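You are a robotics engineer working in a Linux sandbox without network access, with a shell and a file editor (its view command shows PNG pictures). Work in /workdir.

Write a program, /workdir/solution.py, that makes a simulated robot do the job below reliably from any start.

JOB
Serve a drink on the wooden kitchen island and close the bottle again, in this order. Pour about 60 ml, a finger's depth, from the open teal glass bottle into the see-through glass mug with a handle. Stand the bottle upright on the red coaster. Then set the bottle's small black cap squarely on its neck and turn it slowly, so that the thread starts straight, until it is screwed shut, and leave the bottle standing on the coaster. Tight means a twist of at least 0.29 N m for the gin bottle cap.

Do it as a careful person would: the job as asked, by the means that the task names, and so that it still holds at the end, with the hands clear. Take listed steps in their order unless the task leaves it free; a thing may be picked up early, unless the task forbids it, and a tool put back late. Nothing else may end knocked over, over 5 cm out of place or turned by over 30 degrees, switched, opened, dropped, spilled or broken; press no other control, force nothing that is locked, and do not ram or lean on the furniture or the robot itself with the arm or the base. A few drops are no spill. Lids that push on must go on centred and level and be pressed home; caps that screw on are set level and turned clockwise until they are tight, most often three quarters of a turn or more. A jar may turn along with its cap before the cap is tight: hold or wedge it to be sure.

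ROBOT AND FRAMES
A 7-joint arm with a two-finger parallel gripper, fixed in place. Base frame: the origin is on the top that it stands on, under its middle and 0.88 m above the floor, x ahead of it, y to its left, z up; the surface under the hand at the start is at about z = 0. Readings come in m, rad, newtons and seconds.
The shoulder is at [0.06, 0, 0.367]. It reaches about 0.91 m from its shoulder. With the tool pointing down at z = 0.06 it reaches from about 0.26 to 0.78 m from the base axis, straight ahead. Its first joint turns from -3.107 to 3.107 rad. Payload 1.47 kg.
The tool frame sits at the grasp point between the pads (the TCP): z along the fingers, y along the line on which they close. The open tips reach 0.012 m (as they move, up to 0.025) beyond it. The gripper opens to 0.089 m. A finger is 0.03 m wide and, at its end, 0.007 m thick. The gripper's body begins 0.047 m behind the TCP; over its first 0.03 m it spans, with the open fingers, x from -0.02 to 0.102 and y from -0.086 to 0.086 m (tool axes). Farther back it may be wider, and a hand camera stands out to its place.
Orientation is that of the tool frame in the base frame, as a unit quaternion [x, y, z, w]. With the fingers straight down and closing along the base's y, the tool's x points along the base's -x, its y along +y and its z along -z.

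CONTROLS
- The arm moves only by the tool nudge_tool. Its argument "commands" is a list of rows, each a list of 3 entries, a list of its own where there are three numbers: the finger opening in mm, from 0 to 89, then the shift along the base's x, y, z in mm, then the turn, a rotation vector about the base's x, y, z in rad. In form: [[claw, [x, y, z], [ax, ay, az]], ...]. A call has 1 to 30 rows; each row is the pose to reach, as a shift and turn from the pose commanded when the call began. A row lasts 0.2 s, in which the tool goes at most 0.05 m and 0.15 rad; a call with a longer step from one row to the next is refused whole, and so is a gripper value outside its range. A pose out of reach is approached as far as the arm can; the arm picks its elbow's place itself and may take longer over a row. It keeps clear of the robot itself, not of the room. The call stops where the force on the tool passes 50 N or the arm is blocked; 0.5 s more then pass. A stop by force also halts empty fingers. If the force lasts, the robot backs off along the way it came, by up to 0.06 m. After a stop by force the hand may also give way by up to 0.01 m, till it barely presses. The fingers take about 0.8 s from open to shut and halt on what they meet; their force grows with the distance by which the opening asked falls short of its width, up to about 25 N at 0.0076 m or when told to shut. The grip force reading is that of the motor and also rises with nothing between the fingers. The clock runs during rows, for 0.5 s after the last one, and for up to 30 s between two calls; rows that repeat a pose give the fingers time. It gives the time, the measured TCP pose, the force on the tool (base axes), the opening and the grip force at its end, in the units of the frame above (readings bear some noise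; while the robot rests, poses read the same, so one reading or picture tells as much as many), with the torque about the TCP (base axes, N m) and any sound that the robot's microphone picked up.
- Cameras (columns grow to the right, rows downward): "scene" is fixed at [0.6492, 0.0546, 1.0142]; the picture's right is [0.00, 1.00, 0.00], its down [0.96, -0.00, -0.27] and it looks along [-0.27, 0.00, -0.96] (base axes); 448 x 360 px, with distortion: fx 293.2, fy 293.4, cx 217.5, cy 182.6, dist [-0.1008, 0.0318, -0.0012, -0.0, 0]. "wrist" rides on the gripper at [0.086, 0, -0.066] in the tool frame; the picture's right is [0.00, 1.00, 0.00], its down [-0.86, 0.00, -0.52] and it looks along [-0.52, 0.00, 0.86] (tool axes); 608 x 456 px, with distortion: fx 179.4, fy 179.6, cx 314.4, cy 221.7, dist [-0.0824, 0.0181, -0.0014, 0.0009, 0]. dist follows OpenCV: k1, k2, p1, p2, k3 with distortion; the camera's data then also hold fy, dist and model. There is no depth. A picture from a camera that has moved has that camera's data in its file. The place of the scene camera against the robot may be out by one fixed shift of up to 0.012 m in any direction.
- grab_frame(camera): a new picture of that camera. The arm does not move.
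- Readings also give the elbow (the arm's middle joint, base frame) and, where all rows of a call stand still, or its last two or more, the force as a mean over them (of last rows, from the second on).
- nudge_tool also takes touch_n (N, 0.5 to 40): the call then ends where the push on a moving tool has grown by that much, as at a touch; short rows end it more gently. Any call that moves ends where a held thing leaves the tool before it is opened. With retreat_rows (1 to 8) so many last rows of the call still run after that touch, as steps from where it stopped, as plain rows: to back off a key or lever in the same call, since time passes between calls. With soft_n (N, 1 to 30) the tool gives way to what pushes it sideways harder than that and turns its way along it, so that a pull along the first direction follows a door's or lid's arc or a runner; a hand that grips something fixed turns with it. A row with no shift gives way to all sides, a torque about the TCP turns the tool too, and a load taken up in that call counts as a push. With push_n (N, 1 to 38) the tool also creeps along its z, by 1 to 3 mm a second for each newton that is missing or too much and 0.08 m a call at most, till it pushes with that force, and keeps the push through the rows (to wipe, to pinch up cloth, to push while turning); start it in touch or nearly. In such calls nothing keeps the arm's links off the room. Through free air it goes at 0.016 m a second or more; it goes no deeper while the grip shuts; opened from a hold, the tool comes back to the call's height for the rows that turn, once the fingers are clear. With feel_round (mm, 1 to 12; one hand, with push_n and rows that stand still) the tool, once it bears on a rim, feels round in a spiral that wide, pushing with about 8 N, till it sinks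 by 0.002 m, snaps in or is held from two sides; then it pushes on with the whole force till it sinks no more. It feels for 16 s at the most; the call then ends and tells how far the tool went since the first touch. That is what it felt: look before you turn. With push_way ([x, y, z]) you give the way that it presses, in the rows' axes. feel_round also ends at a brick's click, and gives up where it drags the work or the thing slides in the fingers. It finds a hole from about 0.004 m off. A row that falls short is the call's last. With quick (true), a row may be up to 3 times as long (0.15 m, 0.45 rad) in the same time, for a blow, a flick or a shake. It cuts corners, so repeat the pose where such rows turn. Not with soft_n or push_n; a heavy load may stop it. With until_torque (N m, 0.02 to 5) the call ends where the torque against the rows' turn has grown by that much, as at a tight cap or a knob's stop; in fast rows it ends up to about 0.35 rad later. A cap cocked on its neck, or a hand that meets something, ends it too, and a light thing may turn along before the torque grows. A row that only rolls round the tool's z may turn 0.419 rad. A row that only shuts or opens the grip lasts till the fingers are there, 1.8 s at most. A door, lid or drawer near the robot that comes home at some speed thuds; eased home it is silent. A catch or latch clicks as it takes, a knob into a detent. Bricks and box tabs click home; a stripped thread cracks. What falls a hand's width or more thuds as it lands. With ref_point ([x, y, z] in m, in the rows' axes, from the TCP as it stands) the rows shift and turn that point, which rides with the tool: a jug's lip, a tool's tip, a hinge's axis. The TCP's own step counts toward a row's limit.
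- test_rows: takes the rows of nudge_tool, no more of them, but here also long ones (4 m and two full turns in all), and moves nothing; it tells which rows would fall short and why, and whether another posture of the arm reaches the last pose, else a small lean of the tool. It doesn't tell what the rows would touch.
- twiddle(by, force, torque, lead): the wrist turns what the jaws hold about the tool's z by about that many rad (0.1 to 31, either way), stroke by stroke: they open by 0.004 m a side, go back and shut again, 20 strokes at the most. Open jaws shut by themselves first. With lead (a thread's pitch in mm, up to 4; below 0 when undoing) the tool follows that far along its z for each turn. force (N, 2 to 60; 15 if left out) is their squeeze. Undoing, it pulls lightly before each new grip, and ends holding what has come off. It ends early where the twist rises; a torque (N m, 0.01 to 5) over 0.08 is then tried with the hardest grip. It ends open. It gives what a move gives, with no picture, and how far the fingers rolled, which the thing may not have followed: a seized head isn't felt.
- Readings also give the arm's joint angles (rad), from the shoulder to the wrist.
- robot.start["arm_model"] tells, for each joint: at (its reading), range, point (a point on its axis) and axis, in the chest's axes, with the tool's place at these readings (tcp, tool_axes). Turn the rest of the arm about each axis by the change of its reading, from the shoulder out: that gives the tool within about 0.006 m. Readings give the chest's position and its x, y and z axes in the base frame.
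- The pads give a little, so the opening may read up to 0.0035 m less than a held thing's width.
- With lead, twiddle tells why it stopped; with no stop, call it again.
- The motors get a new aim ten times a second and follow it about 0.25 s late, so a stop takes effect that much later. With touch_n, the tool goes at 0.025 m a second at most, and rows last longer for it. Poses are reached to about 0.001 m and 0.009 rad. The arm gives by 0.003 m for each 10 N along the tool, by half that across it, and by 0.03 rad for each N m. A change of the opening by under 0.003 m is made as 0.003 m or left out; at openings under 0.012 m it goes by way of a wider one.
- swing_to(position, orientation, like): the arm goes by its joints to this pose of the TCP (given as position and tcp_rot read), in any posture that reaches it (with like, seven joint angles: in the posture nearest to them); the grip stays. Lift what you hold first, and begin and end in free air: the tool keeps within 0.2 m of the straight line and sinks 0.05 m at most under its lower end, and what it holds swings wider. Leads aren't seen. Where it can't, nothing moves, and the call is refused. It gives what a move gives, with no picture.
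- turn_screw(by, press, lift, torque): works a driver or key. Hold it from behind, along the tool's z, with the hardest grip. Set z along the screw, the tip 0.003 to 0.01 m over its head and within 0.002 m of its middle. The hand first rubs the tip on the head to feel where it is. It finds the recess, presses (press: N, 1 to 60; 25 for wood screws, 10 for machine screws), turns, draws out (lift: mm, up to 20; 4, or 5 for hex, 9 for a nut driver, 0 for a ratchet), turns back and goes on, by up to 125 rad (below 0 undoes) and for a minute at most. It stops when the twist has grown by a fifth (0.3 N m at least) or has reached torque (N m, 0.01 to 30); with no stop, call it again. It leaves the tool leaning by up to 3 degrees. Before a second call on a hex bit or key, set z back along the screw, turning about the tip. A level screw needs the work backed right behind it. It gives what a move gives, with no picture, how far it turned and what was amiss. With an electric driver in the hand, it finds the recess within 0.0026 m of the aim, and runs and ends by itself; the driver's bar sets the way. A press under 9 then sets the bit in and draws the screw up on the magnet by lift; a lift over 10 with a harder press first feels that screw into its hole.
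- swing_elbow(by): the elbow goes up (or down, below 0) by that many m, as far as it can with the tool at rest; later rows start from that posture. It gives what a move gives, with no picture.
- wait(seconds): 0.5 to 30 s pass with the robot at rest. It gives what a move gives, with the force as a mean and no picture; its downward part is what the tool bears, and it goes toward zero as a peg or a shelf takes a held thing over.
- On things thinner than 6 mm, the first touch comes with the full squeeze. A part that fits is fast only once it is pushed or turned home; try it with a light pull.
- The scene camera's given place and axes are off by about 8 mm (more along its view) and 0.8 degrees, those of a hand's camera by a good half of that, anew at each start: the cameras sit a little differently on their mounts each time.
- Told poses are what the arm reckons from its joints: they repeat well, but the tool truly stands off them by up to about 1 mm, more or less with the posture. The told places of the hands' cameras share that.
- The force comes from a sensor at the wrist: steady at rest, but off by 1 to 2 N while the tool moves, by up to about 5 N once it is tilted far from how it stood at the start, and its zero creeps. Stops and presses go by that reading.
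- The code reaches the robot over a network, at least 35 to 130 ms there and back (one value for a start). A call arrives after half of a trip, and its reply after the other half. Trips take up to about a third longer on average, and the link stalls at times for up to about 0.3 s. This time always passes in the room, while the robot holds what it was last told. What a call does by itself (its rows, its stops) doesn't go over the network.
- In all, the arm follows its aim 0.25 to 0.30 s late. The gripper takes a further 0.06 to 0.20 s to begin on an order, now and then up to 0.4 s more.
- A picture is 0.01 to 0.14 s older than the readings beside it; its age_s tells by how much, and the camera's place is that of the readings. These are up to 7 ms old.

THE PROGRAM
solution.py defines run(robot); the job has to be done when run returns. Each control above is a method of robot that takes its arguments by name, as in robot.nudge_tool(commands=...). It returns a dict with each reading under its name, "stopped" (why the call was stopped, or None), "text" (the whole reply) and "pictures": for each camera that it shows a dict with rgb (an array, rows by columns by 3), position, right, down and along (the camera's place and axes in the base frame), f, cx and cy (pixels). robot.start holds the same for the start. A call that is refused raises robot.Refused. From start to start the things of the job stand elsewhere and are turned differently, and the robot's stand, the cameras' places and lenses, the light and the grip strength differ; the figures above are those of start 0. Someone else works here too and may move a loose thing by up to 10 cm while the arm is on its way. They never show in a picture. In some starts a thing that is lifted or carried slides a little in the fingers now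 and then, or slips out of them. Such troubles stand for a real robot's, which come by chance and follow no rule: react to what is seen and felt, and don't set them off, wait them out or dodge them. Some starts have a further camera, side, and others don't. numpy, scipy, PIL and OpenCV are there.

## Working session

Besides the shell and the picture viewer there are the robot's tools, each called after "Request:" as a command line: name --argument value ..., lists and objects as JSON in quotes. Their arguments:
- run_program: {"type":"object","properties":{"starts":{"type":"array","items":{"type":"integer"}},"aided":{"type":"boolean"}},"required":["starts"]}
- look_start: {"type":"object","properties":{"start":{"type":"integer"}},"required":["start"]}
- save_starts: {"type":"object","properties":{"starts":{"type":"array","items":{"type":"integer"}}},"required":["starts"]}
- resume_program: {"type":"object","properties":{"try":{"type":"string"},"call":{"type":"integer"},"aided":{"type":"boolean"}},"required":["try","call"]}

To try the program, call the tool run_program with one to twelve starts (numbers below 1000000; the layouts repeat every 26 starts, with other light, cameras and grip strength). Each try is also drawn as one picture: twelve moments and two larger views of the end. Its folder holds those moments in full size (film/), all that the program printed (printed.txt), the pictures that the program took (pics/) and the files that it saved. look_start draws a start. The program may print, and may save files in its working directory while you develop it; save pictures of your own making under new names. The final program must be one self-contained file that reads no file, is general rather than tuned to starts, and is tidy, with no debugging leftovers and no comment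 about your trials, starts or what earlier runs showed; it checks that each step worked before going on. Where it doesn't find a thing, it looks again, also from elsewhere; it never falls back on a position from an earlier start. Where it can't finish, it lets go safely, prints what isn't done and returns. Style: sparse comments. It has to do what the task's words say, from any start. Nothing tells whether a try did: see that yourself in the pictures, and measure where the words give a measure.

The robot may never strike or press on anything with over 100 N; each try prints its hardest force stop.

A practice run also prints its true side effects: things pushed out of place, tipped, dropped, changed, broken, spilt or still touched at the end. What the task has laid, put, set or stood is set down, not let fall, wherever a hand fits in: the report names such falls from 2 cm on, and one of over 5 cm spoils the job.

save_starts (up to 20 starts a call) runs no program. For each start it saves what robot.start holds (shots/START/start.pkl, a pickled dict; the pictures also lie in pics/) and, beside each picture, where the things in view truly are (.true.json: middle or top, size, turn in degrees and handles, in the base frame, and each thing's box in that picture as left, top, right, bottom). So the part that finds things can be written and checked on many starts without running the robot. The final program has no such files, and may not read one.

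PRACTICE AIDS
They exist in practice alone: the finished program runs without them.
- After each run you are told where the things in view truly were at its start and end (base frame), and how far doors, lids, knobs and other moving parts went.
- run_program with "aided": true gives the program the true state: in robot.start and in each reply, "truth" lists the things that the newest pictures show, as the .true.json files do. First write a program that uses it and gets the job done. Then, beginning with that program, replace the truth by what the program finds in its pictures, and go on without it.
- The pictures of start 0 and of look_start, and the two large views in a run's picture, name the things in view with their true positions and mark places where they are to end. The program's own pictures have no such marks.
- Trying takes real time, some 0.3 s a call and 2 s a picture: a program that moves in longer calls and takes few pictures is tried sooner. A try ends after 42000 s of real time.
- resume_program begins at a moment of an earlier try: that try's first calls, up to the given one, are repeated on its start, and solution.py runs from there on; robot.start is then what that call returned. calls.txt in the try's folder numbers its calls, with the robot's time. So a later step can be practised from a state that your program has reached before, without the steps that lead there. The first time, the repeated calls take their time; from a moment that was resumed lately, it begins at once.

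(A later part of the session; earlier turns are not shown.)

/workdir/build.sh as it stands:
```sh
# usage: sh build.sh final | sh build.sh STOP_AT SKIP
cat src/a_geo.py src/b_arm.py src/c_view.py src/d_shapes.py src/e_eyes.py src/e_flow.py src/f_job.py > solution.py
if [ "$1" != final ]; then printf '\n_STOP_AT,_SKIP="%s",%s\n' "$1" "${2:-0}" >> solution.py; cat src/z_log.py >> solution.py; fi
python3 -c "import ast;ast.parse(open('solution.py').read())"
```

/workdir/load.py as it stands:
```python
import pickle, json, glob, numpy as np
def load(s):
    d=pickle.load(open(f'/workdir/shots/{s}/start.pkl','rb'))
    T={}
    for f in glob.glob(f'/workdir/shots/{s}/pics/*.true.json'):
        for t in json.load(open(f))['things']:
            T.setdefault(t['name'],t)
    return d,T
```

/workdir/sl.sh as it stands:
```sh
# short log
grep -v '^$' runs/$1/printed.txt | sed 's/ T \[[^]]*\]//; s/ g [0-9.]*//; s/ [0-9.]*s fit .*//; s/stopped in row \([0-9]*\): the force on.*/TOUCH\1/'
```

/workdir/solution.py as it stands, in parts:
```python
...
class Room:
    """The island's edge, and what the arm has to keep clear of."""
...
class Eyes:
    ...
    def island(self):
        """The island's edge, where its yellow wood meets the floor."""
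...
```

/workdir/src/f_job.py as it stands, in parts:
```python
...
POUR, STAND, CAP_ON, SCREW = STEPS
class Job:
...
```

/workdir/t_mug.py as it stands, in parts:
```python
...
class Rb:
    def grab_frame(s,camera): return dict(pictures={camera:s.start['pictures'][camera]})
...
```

View /workdir/view/m.png

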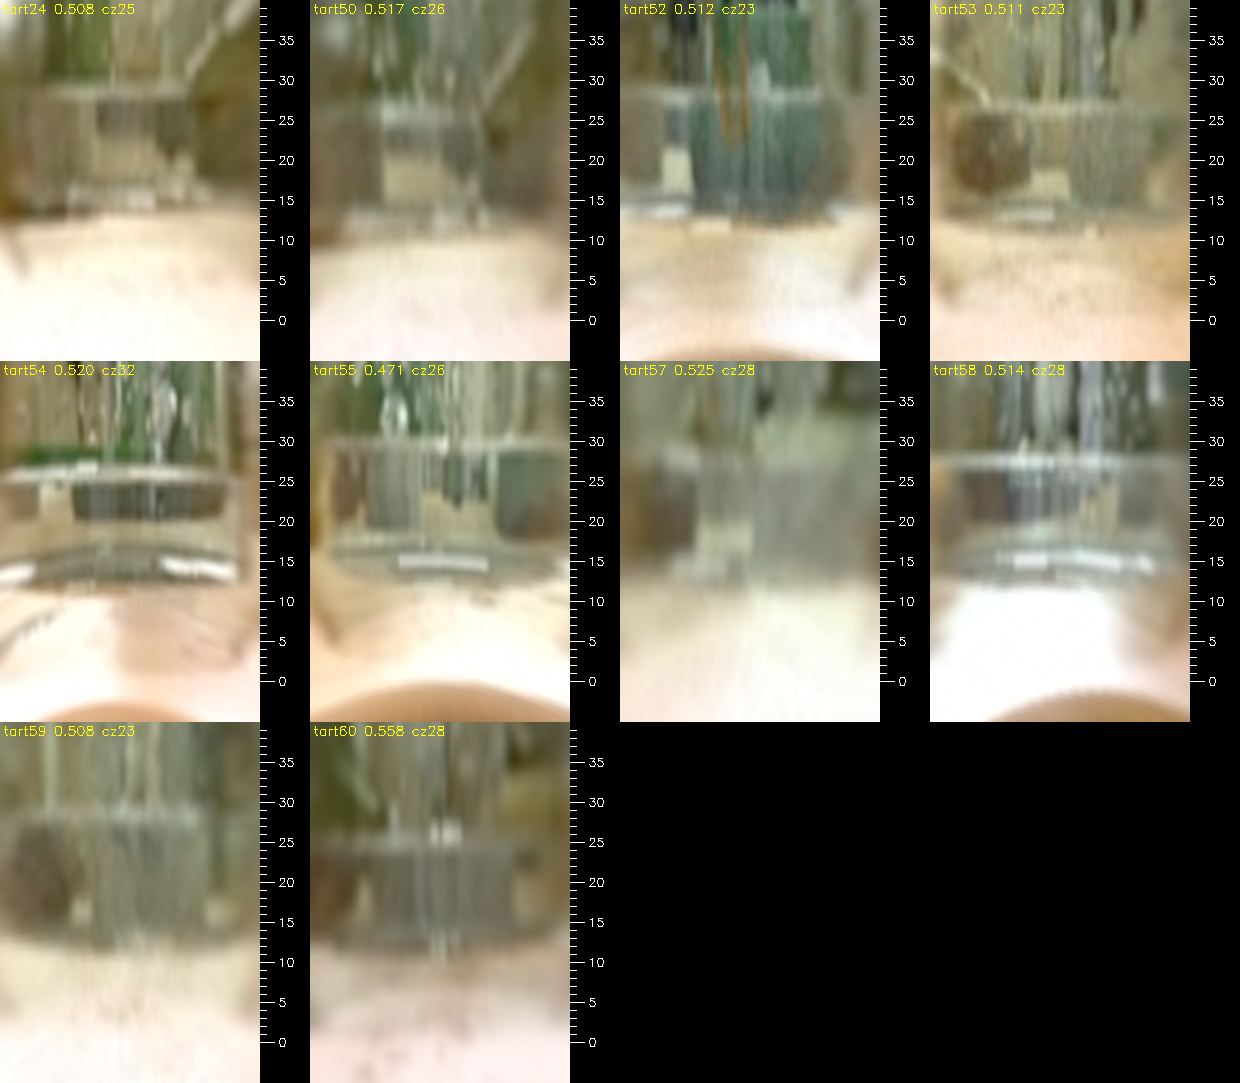

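```bash
cd /workdir && f() { sh sl.sh $1 | sed 's/ q \[[^]]*\]//' | cut -c1-175; }; f 026_start58 | awk '/== take_bottle/{c++} c==1' | tail -n +8 | head -32; echo; f 026_start57 | grep -E -B4 -A7 'Trouble' | grep -v survey | head -50
```

```text
  > take_bottle bottle [0.6408 0.1139] 0.41 [0.41] err [ 0.8 -0.1]
 #15 nudge 18.3 [0.6102, 0.1588, 0.1176] F [2.3, 2.3, -3.9] w 0.0887  
 #16 nudge 21.1 [0.6411, 0.1143, 0.1182] F [2.2, 2.3, -4.0] w 0.0887  
 #17 nudge 23.1 [0.6403, 0.1149, 0.1184] F [1.26, 2.01, -3.69] w 0.0812  B[0.641, 0.114, 0.122] y-98.0 t0 in[4, 0, 1] 
  > ring [99.8 -0.   2.4]
 #19 nudge 25.0 [0.6416, 0.1143, 0.1377] F [2.2, 2.1, -10.9] w 0.0812  B[0.642, 0.113, 0.141] y-98.0 t1 in[3, 0, 1] 
  > ring [99.8 -0.   2.4]
== pour
 #21 nudge 27.4 [0.6432, 0.1149, 0.2261] F [2.7, 3.3, -1.0] w 0.0307  B[0.643, 0.118, 0.122] y-101.0 t1 stopped in row 5: the held thing left the tool; the commanded pose is 
Trouble: stopped in row 5: the held thing left the tool; the commanded pose is now the measured one
== let_go
 #22 nudge 29.2 [0.6427, 0.1142, 0.2242] F [2.4, 2.18, -2.97] w 0.0887  B[0.644, 0.119, 0.122] y-101.0 t0 
 #23 nudge 31.1 [0.6088, 0.1645, 0.2244] F [2.3, 2.0, -4.2] w 0.0887  
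 #24 nudge 32.1 [0.601, 0.1759, 0.2242] F [2.2, 2.0, -4.1] w 0.0887  
 #25 nudge 33.2 [0.6012, 0.1761, 0.2241] F [2.28, 1.94, -3.94] w 0.0887  
 #26 nudge 34.8 [0.6011, 0.1759, 0.3601] F [2.2, 1.9, -3.7] w 0.0887  
 #27 nudge 35.8 [0.6012, 0.1761, 0.3598] F [2.26, 1.94, -3.69] w 0.0887  
== survey
 #29 swing 37.6 [0.3936, 0.2346, 0.4006] F [1.1, 1.2, -1.8] w 0.0887  
 #31 swing 39.5 [0.6139, 0.2389, 0.3998] F [0.9, 1.0, -2.2] w 0.0887  
  > survey coaster [0.4717 0.0588] 0.44 [-0.03  0.84  0.51] err [ 5.7 -0.2]
 #34 swing 41.6 [0.294, 0.2317, 0.4007] F [1.5, 0.9, -2.1] w 0.0887  
  > survey coaster [0.4706 0.0563] 0.74 [-0.04  0.84  0.51  0.86] err [ 4.6 -2.7]
  > survey coaster [0.4691 0.0586] 0.84 [0.84] err [ 3.1 -0.4]
  > survey bottle [0.6512 0.1154] 0.72 [0.12 0.68 0.46 0.68 0.79] err [ 7.2 -3.6]
  > survey cap [0.7288 0.026 ] 0.64 [0.62 0.66 0.44 0.4  0.64] err [ 8.8 -4. ]
  > survey mug [0.2175 0.0975] 0.60 [0.   0.22 0.67 0.64 0.47] err [ 0.4 -4.6]

 #17 nudge 23.7 [0.6528, -0.0105, 0.1174] F [-0.45, 0.04, -0.62] w 0.0812  
  > ring [100.5   0.    2.2]
 #19 nudge 26.3 [0.6534, -0.0104, 0.138] F [-0.5, 0.0, -7.6] w 0.0812  B[0.653, -0.011, 0.13] y-143.0 t0 in[-8, 1, 0] 
  > ring [88.4 -0.  -2.2]
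Trouble: the bottle slid in the fingers
== let_go
  > ring [88.4 -0.   2.6]
 #22 nudge 28.4 [0.6534, -0.0104, 0.1298] F [0.4, -0.2, -5.5] w 0.0812  B[0.653, -0.01, 0.122] y-143.0 t0 in[-8, 0, -1] TOUCH5
 #23 nudge 29.9 [0.6534, -0.0104, 0.1297] F [-0.31, -0.08, -1.78] w 0.0888  
 #24 nudge 31.9 [0.6327, 0.0467, 0.1303] F [-0.3, -0.3, -0.8] w 0.0888  
 #25 nudge 33.5 [0.5961, 0.1491, 0.1292] F [-0.4, -0.1, -0.7] w 0.0888  
 #26 nudge 34.6 [0.596, 0.1491, 0.129] F [-0.31, -0.17, -0.72] w 0.0888  
--
 #43 nudge 56.0 [0.6534, -0.0094, 0.1175] F [-0.69, -0.11, -0.67] w 0.0808  
  > ring [99.8  0.   1.9]
 #45 nudge 58.1 [0.6551, -0.0091, 0.1401] F [1.4, 0.3, 1.8] w 0.0804  B[0.655, -0.009, 0.122] y-145.0 t0 in[-18, 0, 0] 
  > ring [80.3  0.   2.8]
Trouble: the bottle slid in the fingers
== let_go
  > ring [80.4  0.   3.4]
 #48 nudge 60.1 [0.6548, -0.0092, 0.1401] F [1.8, 0.4, -0.4] w 0.0804  TOUCH3
 #49 nudge 61.3 [0.6539, -0.0095, 0.14] F [0.17, -0.09, -0.58] w 0.0888  
 #50 nudge 63.2 [0.6338, 0.0475, 0.14] F [-0.5, -0.2, -1.0] w 0.0888  
 #51 nudge 64.6 [0.5952, 0.1503, 0.1399] F [-0.2, -0.2, -0.9] w 0.0888  
 #52 nudge 65.7 [0.5954, 0.1498, 0.14] F [-0.33, -0.17, -0.99] w 0.0888  
--
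 #69 nudge 86.1 [0.6557, -0.0091, 0.1175] F [-0.84, -0.2, -0.46] w 0.0804  
  > ring [99.8  0.   1.4]
 #71 nudge 88.3 [0.6557, -0.0082, 0.1386] F [-0.2, -0.8, -3.9] w 0.0804  B[0.655, -0.008, 0.122] y-145.0 t0 in[-17, 1, 0] 
  > ring [80.4  0.  10.2]
Trouble: the bottle slid in the fingers
== let_go
  > ring [80.8 -0.   9.8]
 #74 nudge 90.0 [0.6562, -0.0076, 0.1384] F [-0.3, -0.5, -5.0] w 0.0804  B[0.656, -0.008, 0.122] y-145.0 t0 in[-16, 0, 0] TOUCH2
 #75 nudge 91.2 [0.6562, -0.0075, 0.1383] F [-0.29, -0.29, -1.61] w 0.0888  
 #76 nudge 93.1 [0.6355, 0.0481, 0.1386] F [-0.2, -0.3, -1.0] w 0.0888  
 #77 nudge 94.7 [0.599, 0.1531, 0.1379] F [-0.5, 0.0, -0.8] w 0.0888  
 #78 nudge 95.8 [0.5989, 0.1531, 0.1378] F [-0.44, -0.09, -0.84] w 0.0888  
```

```bash
cd /workdir && f() { sh sl.sh $1 | sed 's/ q \[[^]]*\]//' | cut -c1-175; }; f 026_start54 | awk '/== take_cap/{c++} c==1' | tail -n +8 | head -32
```

```text
  > end [0. 0. 1.] [0.7699 0.0313] ([0.77, 0.03, 0.012], 0.0, 0)
 #73 nudge 95.0 [0.77, 0.0313, 0.055] F [0.4, 0.5, 0.3] w 0.0661  
 #74 nudge 96.9 [0.77, 0.0311, 0.0276] F [0.4, 0.4, -0.2] w 0.0661  
  >cap [0.77   0.0296] 0.42 [0.49] err [ 0.  -0.4]
 #76 nudge 98.6 [0.7702, 0.0311, 0.0277] F [0.44, 0.38, 0.02] w 0.0338  K[0.77, 0.031, 0.012] y0.0 t0 in[-3, 0, 15] 
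 #77 nudge 100.4 [0.7699, 0.0311, 0.0475] F [0.4, 0.4, -0.2] w 0.0338  K[0.77, 0.031, 0.032] y0.0 t0 in[-3, 0, 15] 
 #78 nudge 103.1 [0.6693, 0.0315, 0.3093] F [0.4, 0.4, -0.1] w 0.0182  K[0.911, 0.038, 0.022] y-65.0 t83 stopped in row 11: the held thing left the tool; the commanded pose is
Trouble: stopped in row 11: the held thing left the tool; the commanded pose is now the measured one
== let_go
 #79 nudge 104.9 [0.6694, 0.0314, 0.309] F [0.31, 0.37, 0.01] w 0.0657  K[0.975, -0.07, 0.017] y-67.0 t90 
 #80 nudge 106.1 [0.6687, 0.0317, 0.3601] F [0.4, 0.5, -0.1] w 0.0657  
 #81 nudge 107.5 [0.6688, 0.0317, 0.3601] F [0.32, 0.5, -0.07] w 0.0889  
== survey
 #83 swing 111.1 [0.3946, 0.2103, 0.4004] F [0.0, 1.1, 1.9] w 0.0889  
 #85 swing 112.9 [0.6151, 0.2153, 0.3999] F [0.0, 1.1, 2.3] w 0.0889  
  > survey bottle [0.5227 0.0361] 0.52 [0.2  0.47 0.36 0.74] err [4.7 4.1]
  > survey cap [ 0.1647 -0.1409] 0.50 [0.58 0.32 0.24 0.6 ] err [-810.3  -70.9]
 #88 swing 115.7 [0.2946, 0.2075, 0.4009] F [-0.6, 1.0, 2.4] w 0.0889  
  > survey bottle [0.5224 0.0349] 0.58 [0.2  0.5  0.36 0.57 0.67] err [4.4 2.9]
  > survey cap [ 0.1647 -0.1409] 0.49 [0.58 0.32 0.24 0.3  0.59] err [-810.3  -70.9]
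 #91 swing 118.9 [0.717, 0.1377, 0.4003] F [0.0, 1.3, 2.6] w 0.0889  
  > survey bottle [0.5224 0.0349] 0.59 [0.2  0.5  0.36 0.57 0.4  0.7 ] err [4.4 2.9]
  > survey cap [ 0.1683 -0.1313] 0.55 [0.27 0.43 0.51 0.33 0.67 0.48] err [-806.7  -61.3]
  > survey mug [0.3473 0.1045] 0.79 [0.33 0.82 0.49 0.8  0.23 0.74] err [4.7 3.9]
```

View /workdir/runs/026_start54/film/11_149s.png

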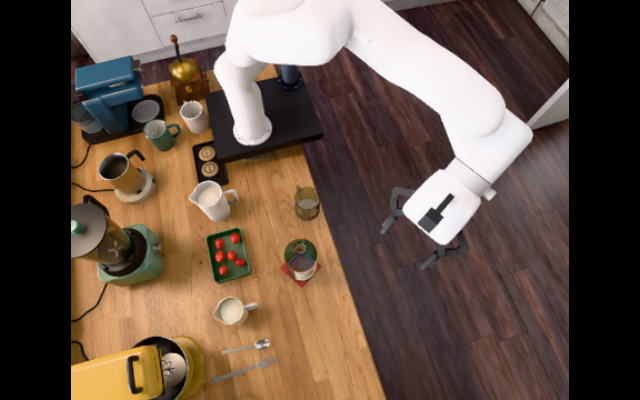

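```bash
cd /workdir && for r in runs/026*; do echo -n "${r#runs/}: "; sh sl.sh ${r#runs/} | awk '/> ring/{gsub(/[\[\]]/," "); printf "%d/%d ", $3,$5} /^== (pour|meter|stand|let_go)/{printf "|%s ", substr($2,1,3)}'; echo; done; f() { sh sl.sh $1 | sed 's/ q \[[^]]*\]//; s/F \[[^]]*\]//' | cut -c1-150; }; f 026_start60 | awk '/== take_cap/{c++} /== set_cap/{exit} c>=1' | grep -E 'K\[|==|> (end|take|survey cap)|Trouble' | tail -n +5 | head -60
```

```text
026_start24: 101/0 101/0 |pou 101/0 101/0 101/0 |met 101/-1 |sta 100/-1 101/-1 101/-1 
026_start50: 99/1 80/2 |let 80/2 99/0 83/2 |let 83/2 99/1 99/1 |pou 99/0 99/0 99/1 |met 92/1 |sta 94/7 91/11 84/0 
026_start52: 100/2 100/2 |pou 100/2 94/1 94/4 |met 95/4 |sta 94/2 94/2 94/2 
026_start53: 100/3 90/27 |let 90/30 99/2 99/2 |pou 94/0 94/2 94/3 |met 95/0 |sta 95/1 89/-4 89/-3 
026_start54: 99/2 99/3 |pou 99/3 94/2 94/2 |met 94/2 |sta 94/2 93/2 93/4 |let |let |let |let |let 
026_start55: 98/0 98/0 |pou 98/0 99/2 99/2 |met 98/-2 |sta 99/1 98/0 98/0 
026_start57: 100/2 88/-2 |let 88/2 99/1 80/2 |let 80/3 99/1 80/10 |let 80/9 99/3 99/2 |pou 99/2 99/1 99/2 |met 100/7 |sta 99/3 99/1 99/2 
026_start58: 99/2 99/2 |pou |let 99/0 99/0 |pou 99/0 99/0 99/0 |met 100/0 |sta 100/0 98/0 98/0 
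026_start59: 99/3 99/3 |pou 98/2 88/-1 84/0 |met 84/1 |sta 84/-1 84/-4 84/0 
026_start60: 100/2 77/4 |let 77/4 99/0 77/1 |let 77/1 100/0 100/0 |pou 100/0 100/1 100/0 |met 100/-1 |sta 99/-1 100/-1 100/0 |let |let 
 #130 nudge 177.6 [0.7712, 0.0292, 0.0274]  w 0.0339  K[0.769, 0.029, 0.012] y0.0 t0 in[-5, 0, 15] 
 #131 nudge 179.3 [0.771, 0.0295, 0.0468]  w 0.0339  K[0.769, 0.03, 0.031] y0.0 t0 in[-5, -1, 15] 
 #132 nudge 182.0 [0.6719, 0.0465, 0.3084]  w 0.0  K[0.789, -0.012, 0.012] y159.0 t180 stopped in row 11: the held thing left the tool; the commanded 
Trouble: stopped in row 11: the held thing left the tool; the commanded pose is now the measured one
== let_go
 #133 nudge 183.9 [0.6719, 0.0466, 0.3082]  w 0.0659  K[0.792, -0.013, 0.012] y159.0 t180 
== survey
  > survey cap [ 0.7922 -0.0162] 0.80 [0.6  0.81 0.78 0.81] err [ 0.2 -3.2]
== take_cap
  > take_cap cap [ 0.791 -0.015] 0.80 [0.8] err [-1. -2.]
  > take_cap cap [ 0.7922 -0.013 ] 0.71 [0.71] err [ 0.2 -0. ]
  > end [-0. -0. -1.] [ 0.7922 -0.0147] ([0.792, -0.013, 0.012], 159.0, 180)
== turn_cap
 #153 nudge 216.8 [0.7102, 0.0702, 0.0542]  w 0.0  K[0.738, 0.026, 0.012] y142.0 t180 stopped in row 14: the held thing left the tool; the commanded p
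Trouble: stopped in row 14: the held thing left the tool; the commanded pose is now the measured one
== let_go
== survey
  > survey cap [0.7379 0.0224] 0.82 [0.79 0.85 0.79 0.81] err [-0.1 -3.6]
== take_cap
  > take_cap cap [0.7399 0.0262] 0.75 [0.75] err [1.9 0.2]
  > take_cap cap [0.7387 0.0262] 0.54 [0.54] err [0.7 0.2]
  > end [-0. -0. -1.] [0.7394 0.0262] ([0.738, 0.026, 0.012], 142.0, 180)
== turn_cap
 #173 nudge 253.6 [0.7321, 0.0207, 0.0304]  w 0.0339  K[0.738, 0.025, 0.012] y142.0 t180 in[1, 0, 20] 
 #174 nudge 259.1 [0.6647, 0.126, 0.0512]  w 0.0339  K[0.67, 0.109, 0.044] y-164.0 t91 in[1, -1, 19] 
 #175 nudge 262.0 [0.6643, 0.125, 0.0247]  w 0.0339  K[0.669, 0.107, 0.017] y-164.0 t90 in[1, 0, 20] TOUCH11
 #176 nudge 263.7 [0.6636, 0.126, 0.0246]  w 0.0659  K[0.672, 0.109, 0.017] y-164.0 t90 in[1, -4, 20] 
  > take_cap cap [0.67 0.11] 0.63 [0.63] err [-2.  1.]
  > take_cap cap [0.672  0.1072] 0.52 [0.52] err [ 0.  -1.8]
  > end [ 0.29 -0.96 -0.  ] [0.6715 0.1067] ([0.672, 0.109, 0.017], -164.0, 90)
== turn_cap
  > end [ 0.29 -0.96 -0.  ] [0.6722 0.1084] ([0.672, 0.109, 0.017], -164.0, 90)
 #189 nudge 285.1 [0.6764, 0.0946, 0.0302]  w 0.0347  K[0.672, 0.109, 0.017] y-164.0 t89 in[-8, 0, 18] 
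 #190 nudge 290.5 [0.6641, 0.1261, 0.0508]  w 0.0347  K[0.668, 0.113, 0.036] y169.0 t1 in[-7, 0, 19] 
 #191 nudge 293.4 [0.665, 0.1256, 0.0273]  w 0.0347  K[0.669, 0.113, 0.012] y169.0 t1 in[-8, 0, 19] TOUCH11
 #192 nudge 294.8 [0.665, 0.1256, 0.0273]  w 0.0656  K[0.669, 0.113, 0.012] y169.0 t0 in[-8, 0, 19] 
  > take_cap cap [0.6672 0.1102] 0.69 [0.69] err [-1.8 -2.8]
  > take_cap cap [0.6684 0.111 ] 0.58 [0.58] err [-0.6 -2. ]
  > end [0. 0. 1.] [0.6679 0.1105] ([0.669, 0.113, 0.012], 169.0, 0)
 #202 nudge 309.8 [0.6683, 0.1107, 0.0295]  w 0.0339  K[0.668, 0.113, 0.012] y169.0 t0 in[-8, 0, 16] 
 #203 nudge 311.7 [0.6683, 0.1103, 0.0494]  w 0.0339  K[0.668, 0.113, 0.032] y169.0 t0 in[-9, 0, 15] 
 #204 nudge 314.4 [0.6682, 0.1108, 0.3105]  w 0.0339  K[0.668, 0.113, 0.293] y169.0 t0 in[-8, 0, 16] 
```

```bash
cd /workdir && cat t_drop.py | head -40; echo ------; cat t_turn.py | head -40; echo -----; cat t_cw.py | head -30; grep -l "left the tool" runs/*/printed.txt | while read f; do r=$(echo $f | cut -d/ -f2); sh sl.sh $r | grep -A3 -B1 'nudge.*left the tool' | grep -o 'K\[[^]]*\] y[-0-9.]* t[0-9]*' | tr '\n' ' ' | cut -c1-130 | sed "s/^/$r /"; echo; done | grep K
```

```text
import glob,re,numpy as np
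np.set_printoptions(precision=3,suppress=True)
for f in sorted(glob.glob('runs/*/printed.txt')):
    L=[l for l in open(f) if l.strip()]
    for i,l in enumerate(L):
        if l.startswith(' #') and 'left the tool' in l:
            p=np.array(eval(re.search(r'\[[^]]*\]',l).group(0)))
            K=None
            for m in L[i:i+14]:
                if m.startswith('== take_cap') : break
                k=re.search(r' K(\[[^]]*\]) y(\S+) t(\d+)',m)
                if k: K=k
            if K: 
                e=np.array(eval(K.group(1))); print(f[5:17],'hand',p,'lands',e,'t',K.group(3),'off',e[:2]-p[:2],'r %.3f'%np.hypot(e[0]-0.06,e[1]))
------
for f in 'a_geo b_arm c_view d_shapes e_eyes f_job'.split(): exec(open('src/%s.py'%f).read())
from load import load
import time
np.set_printoptions(precision=2,suppress=True,linewidth=200)
class Rb: pass
d,T=load(0); r=Rb(); r.start=d; job=Job(r); job.room=Room(0.0,0.15)
print(d['arm_model']['range'],max(np.linalg.norm(np.subtract(*job.arm.chain(np.array([0,0,0,q,0,0,0]))[2][[4,1]])) for q in np.linspace(-1,3,200)))
job.place=dict(bottle=np.array([0.51,0.0]),mug=np.array([0.3,0.08]))
for spot in ([0.7,0.03],[0.8,0.03],[0.83,0],[0.85,0.0],[0.87,0.0],[0.885,0.02],[0.9,0.0],[0.91,0],[0.58,0],[0.6,0],[0.62,0],[0.51,0.07],[0.51,0.1],[0.51,-0.07],[0.44,0],[0.41,0],[0.56,0.05],[0.56,-0.05],[0.46,0.05],[0.46,-0.05]):
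    job.place['cap']=np.array(spot); out=''; t=time.time()
    try: out+='way %s'%np.array(job.cap_way(spot))
    except Failed: out+='noway'
    for end in [UP,-UP,*level(np.arange(4)*np.pi/4)]:
        try:
            s=job.turning_way(end); out+=' | %s %.1f %d %.1f'%('Q' if s[0,3]<0 else 'm%.1f'%s[0,3],s[0,2],100*np.linalg.norm(s[-1,:2]-spot),s[-1,2])
        except Failed: out+=' | none'
    print(spot,out,'%.1fs'%(time.time()-t))
-----
for f in 'a_geo b_arm c_view d_shapes e_eyes f_job'.split(): exec(open('src/%s.py'%f).read())
from load import load
np.set_printoptions(precision=2,suppress=True,linewidth=200)
class Rb:
    def grab_frame(s,camera): return dict(pictures={camera:s.start['pictures'][camera]})
for s in range(26):
    d,T=load(s); r=Rb(); r.start=d; job=Job(r); job.room=job.eyes.island(); room=job.room
    job.place=dict(mug=np.array(T['glass mug']['centre'][:2]) if 'glass mug' in T else np.array([0.2,0.3]))
    co=np.array(T['coaster']['centre'][:2]) if 'coaster' in T else None
    if co is None: print(s,'no coaster'); continue
    caps=[np.array(T['gin bottle cap']['centre'][:2])] if 'gin bottle cap' in T else [room.point(a,0.13)[:2] for a in (0.72,0.77)]
    out=''
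    for cap in caps:
        way=(cap-co)/np.linalg.norm(cap-co); job.place['bottle']=co+0.008*way
        try:
            y,l=job.cap_way(cap); ax=leaning(y,l)
            g=min(room.clearance(*job.arm.balls(job.arm.posture(at(cap,z),ax),False),job.posts('bottle')) for z in (0.06,0.12,0.21))
            out+=' | d %.3f aside %.2f lean %.2f gap %.3f'%(np.linalg.norm(cap-co),y-bearing(cap),l,g)
        except Failed: out+=' | d %.3f NONE'%np.linalg.norm(cap-co)
    print(s,co,caps[0],len(caps),out)
019_start32 K[0.721, 0.031, 0.032] y0.0 t0 K[0.685, 0.015, 0.021] y-102.0 t106 K[0.655, 0.008, 0.012] y-131.0 t180 K[0.63, 0.016, 0.017] y-100
019_start43 K[0.72, 0.03, 0.032] y0.0 t0 K[0.738, 0.035, 0.012] y-19.0 t0 K[0.738, 0.035, 0.032] y-19.0 t0 K[0.733, 0.048, 0.012] y-19.0 t0 K[
019_start47 K[0.77, 0.03, 0.032] y0.0 t0 K[0.832, -0.094, 0.017] y165.0 t90 K[0.965, -0.128, 0.017] y158.0 t90 
020_start11 K[0.621, 0.106, 0.012] y-177.0 t180 K[0.602, 0.088, 0.02] y-123.0 t44 K[0.615, 0.078, 0.012] y-104.0 t0 
021_start0 K[0.769, 0.031, 0.031] y0.0 t0 K[0.896, 0.019, 0.018] y-113.0 t166 K[0.885, 0.02, 0.012] y-133.0 t180 
021_start23 K[0.487, 0.531, 0.032] y45.0 t0 K[0.539, 0.611, 0.028] y-99.0 t161 K[0.567, 0.652, 0.012] y-100.0 t180 
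026_start54 K[0.77, 0.031, 0.032] y0.0 t0 K[0.911, 0.038, 0.022] y-65.0 t83 K[0.975, -0.07, 0.017] y-67.0 t90 
026_start60 K[0.769, 0.03, 0.031] y0.0 t0 K[0.789, -0.012, 0.012] y159.0 t180 K[0.792, -0.013, 0.012] y159.0 t180 K[0.738, 0.026, 0.012] y142.
```

```bash
cd /workdir && for r in 021_start0 021_start23; do grep -n -A4 'left the tool' runs/$r/calls.txt | head -6 | cut -c1-160;  sh sl.sh $r | grep -A5 'nudge.*left the tool' | cut -c1-60 | head -7; done; head -3 runs/021_start0/calls.txt | cut -c1-200; cat > src/z_res.py <<'E'

_init=Job.__init__
def _init2(s,robot):
    st=dict(robot.start); print('start keys',list(st))
    if 'wrist' not in (st.get('pictures') or {}): st['pictures']=robot.r.grab_frame(camera='wrist')['pictures']
    robot.start=st; _init(s,robot); s.done|={POUR,STAND}; s.room=_ROOM(s)
    s.place={k:np.array(v) for k,v in _PLACE.items()}
Job.__init__=_init2
E
python3 - <<'E'
import pickle
for r in ('021_start0','021_start23'):
    print(pickle.load(open(f'/workdir/runs/{r}/meta.pkl','rb'))[-1]['truth'].get('coaster')['centre'])
E
```

```text
 #90 nudge 118.8 [0.7704, 0.0314, 0.3113] F [-0.2, -0.2, 0.3
Trouble: stopped in row 10: the held thing left the tool; th
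== let_go
 #91 nudge 120.4 [0.7703, 0.0314, 0.311] F [-0.22, -0.15, 0.
 #92 nudge 121.8 [0.7595, 0.0311, 0.3603] F [-0.2, -0.2, -0.
 #93 nudge 123.3 [0.7595, 0.0311, 0.3602] F [-0.19, 0.05, 0.
 #96 nudge 129.0 [0.4881, 0.5322, 0.3107] F [-0.2, -0.3, 0.1
Trouble: stopped in row 10: the held thing left the tool; th
== let_go
 #97 nudge 130.7 [0.4881, 0.5321, 0.3104] F [-0.19, -0.15, 0
 #98 nudge 132.0 [0.4879, 0.5317, 0.3595] F [0.1, -0.1, 0.3]
 #99 nudge 133.5 [0.4879, 0.5315, 0.3599] F [0.21, -0.02, 0.
1 0.1 s grab_frame
2 0.4 s grab_frame
3 0.5 s grab_frame
[0.507, -0.016, 0.003]
[0.27, 0.356, 0.003]
```

```bash
cd /workdir && for r in 021_start0 021_start23; do sed -n '88,112p' runs/$r/calls.txt | cut -c1-70 | tr '\n' ';'; echo; done; cat > src/z_res.py <<'E'

_init=Job.__init__
def _init2(s,robot):
    st=dict(robot.start); print('start keys',list(st))
    if 'wrist' not in (st.get('pictures') or {}): st['pictures']=robot.r.grab_frame(camera='wrist')['pictures']
    robot.start=st; _init(s,robot); s.done|={POUR,STAND}
    c,yaw=((0.507,-0.016),0.0) if st['position'][1]<0.3 else ((0.27,0.356),np.pi/4)
    s.room=Room(*_ROOMS[int(yaw>0)]); s.place=dict(bottle=np.array(c),coaster=np.array(c))
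Job.__init__=_init2
E
python3 - <<'E'
for f in 'a_geo b_arm c_view d_shapes e_eyes e_flow f_job'.split(): exec(open('/workdir/src/%s.py'%f).read())
import sys; sys.path.insert(0,'/workdir'); import os; os.chdir('/workdir')
from load import load
class Rb:
    def grab_frame(s,camera): return dict(pictures={camera:s.start['pictures'][camera]})
R=[]
for s in (0,23):
    d,T=load(s); r=Rb(); r.start=d; room=Job(r).eyes.island(); R.append((float(room.yaw),float(room.offset)))
open('src/z_res.py','a').write('_ROOMS=%r\n'%R); print(R)
E
sh build.sh none 1; cat src/z_res.py >> solution.py
```

```text
88 114.5 s nudge_tool;89 116.2 s nudge_tool;90 118.8 s nudge_tool;91 120.4 s nudge_tool;92 121.8 s nudge_tool;93 123.3 s nudge_tool;94 123.4 s grab_frame;95 126.9 s swing_to;96 127.0 s grab_frame;97 128.8 s swing_to;98 128.9 s grab_frame;99 129.2 s grab_frame;100 132.1 s nudge_tool;101 133.1 s nudge_tool;102 133.2 s grab_frame;103 135.0 s swing_to;104 135.1 s grab_frame;105 136.8 s swing_to;106 136.9 s grab_frame;107 137.2 s grab_frame;108 140.0 s nudge_tool;109 141.1 s nudge_tool;110 141.2 s grab_frame;111 142.9 s swing_to;112 143.0 s grab_frame;
88 115.5 s grab_frame;89 118.1 s nudge_tool;90 118.2 s grab_frame;91 120.3 s nudge_tool;92 122.3 s nudge_tool;93 122.5 s grab_frame;94 124.2 s nudge_tool;95 126.0 s nudge_tool;96 129.0 s nudge_tool;97 130.7 s nudge_tool;98 132.0 s nudge_tool;99 133.5 s nudge_tool;100 133.6 s grab_frame;101 137.1 s swing_to;102 137.2 s grab_frame;103 138.9 s swing_to;104 139.0 s grab_frame;105 139.2 s grab_frame;106 142.1 s nudge_tool;107 143.2 s nudge_tool;108 143.3 s grab_frame;109 144.8 s swing_to;110 145.0 s grab_frame;111 147.3 s swing_to;112 147.4 s grab_frame;
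[(-4.218847493575595e-15, 0.14400000000000002), (0.774999999999993, 0.16)]
```

```bash
cd /workdir && ls && wc -l src/*.py && cat build.sh && cat src/z_res.py
```

```text
base.py
build.sh
cal.pkl
cam.py
data.py
e1.py
ed.py
kin.py
load.py
mont.py
ms.sh
old
ph.sh
pics
runs
shots
sl.sh
solution.py
src
start0
t_a.py
t_b.py
t_c.py
t_cal.py
t_caps.py
t_creep.py
t_cw.py
t_diag.py
t_drop.py
t_edge.py
t_find.py
t_fing.py
t_flow.py
t_gls.py
t_gls2.py
t_h.py
t_h2.py
t_hc.py
t_hop.py
t_hopsim.py
t_k.py
t_lev2.py
t_level.py
t_m.py
t_mug.py
t_n.py
t_neck.py
t_neck2.py
t_noise.py
t_p2.py
t_p3.py
t_plan.py
t_prof.py
t_r.py
t_rim.py
t_s.py
t_shape.py
t_sim.py
t_sim2.py
t_sim3.py
t_slide.py
t_sv.py
t_tint.py
t_top.py
t_top2.py
t_turn.py
t_x.py
t_z.py
v1.py
v2.py
view
   72 src/a_geo.py
  171 src/b_arm.py
   89 src/c_view.py
   72 src/d_shapes.py
   58 src/e_eyes.py
   38 src/e_flow.py
  585 src/f_job.py
  113 src/z_log.py
   10 src/z_res.py
   18 src/z_rim.py
 1226 total
# usage: sh build.sh final | sh build.sh STOP_AT SKIP
cat src/a_geo.py src/b_arm.py src/c_view.py src/d_shapes.py src/e_eyes.py src/e_flow.py src/f_job.py > solution.py
if [ "$1" != final ]; then printf '\n_STOP_AT,_SKIP="%s",%s\n' "$1" "${2:-0}" >> solution.py; cat src/z_log.py >> solution.py; fi
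python3 -c "import ast;ast.parse(open('solution.py').read())"

_init=Job.__init__
def _init2(s,robot):
    st=dict(robot.start); print('start keys',list(st))
    if 'wrist' not in (st.get('pictures') or {}): st['pictures']=robot.r.grab_frame(camera='wrist')['pictures']
    robot.start=st; _init(s,robot); s.done|={POUR,STAND}
    c,yaw=((0.507,-0.016),0.0) if st['position'][1]<0.3 else ((0.27,0.356),np.pi/4)
    s.room=Room(*_ROOMS[int(yaw>0)]); s.place=dict(bottle=np.array(c),coaster=np.array(c))
Job.__init__=_init2
_ROOMS=[(-4.218847493575595e-15, 0.14400000000000002), (0.774999999999993, 0.16)]
```

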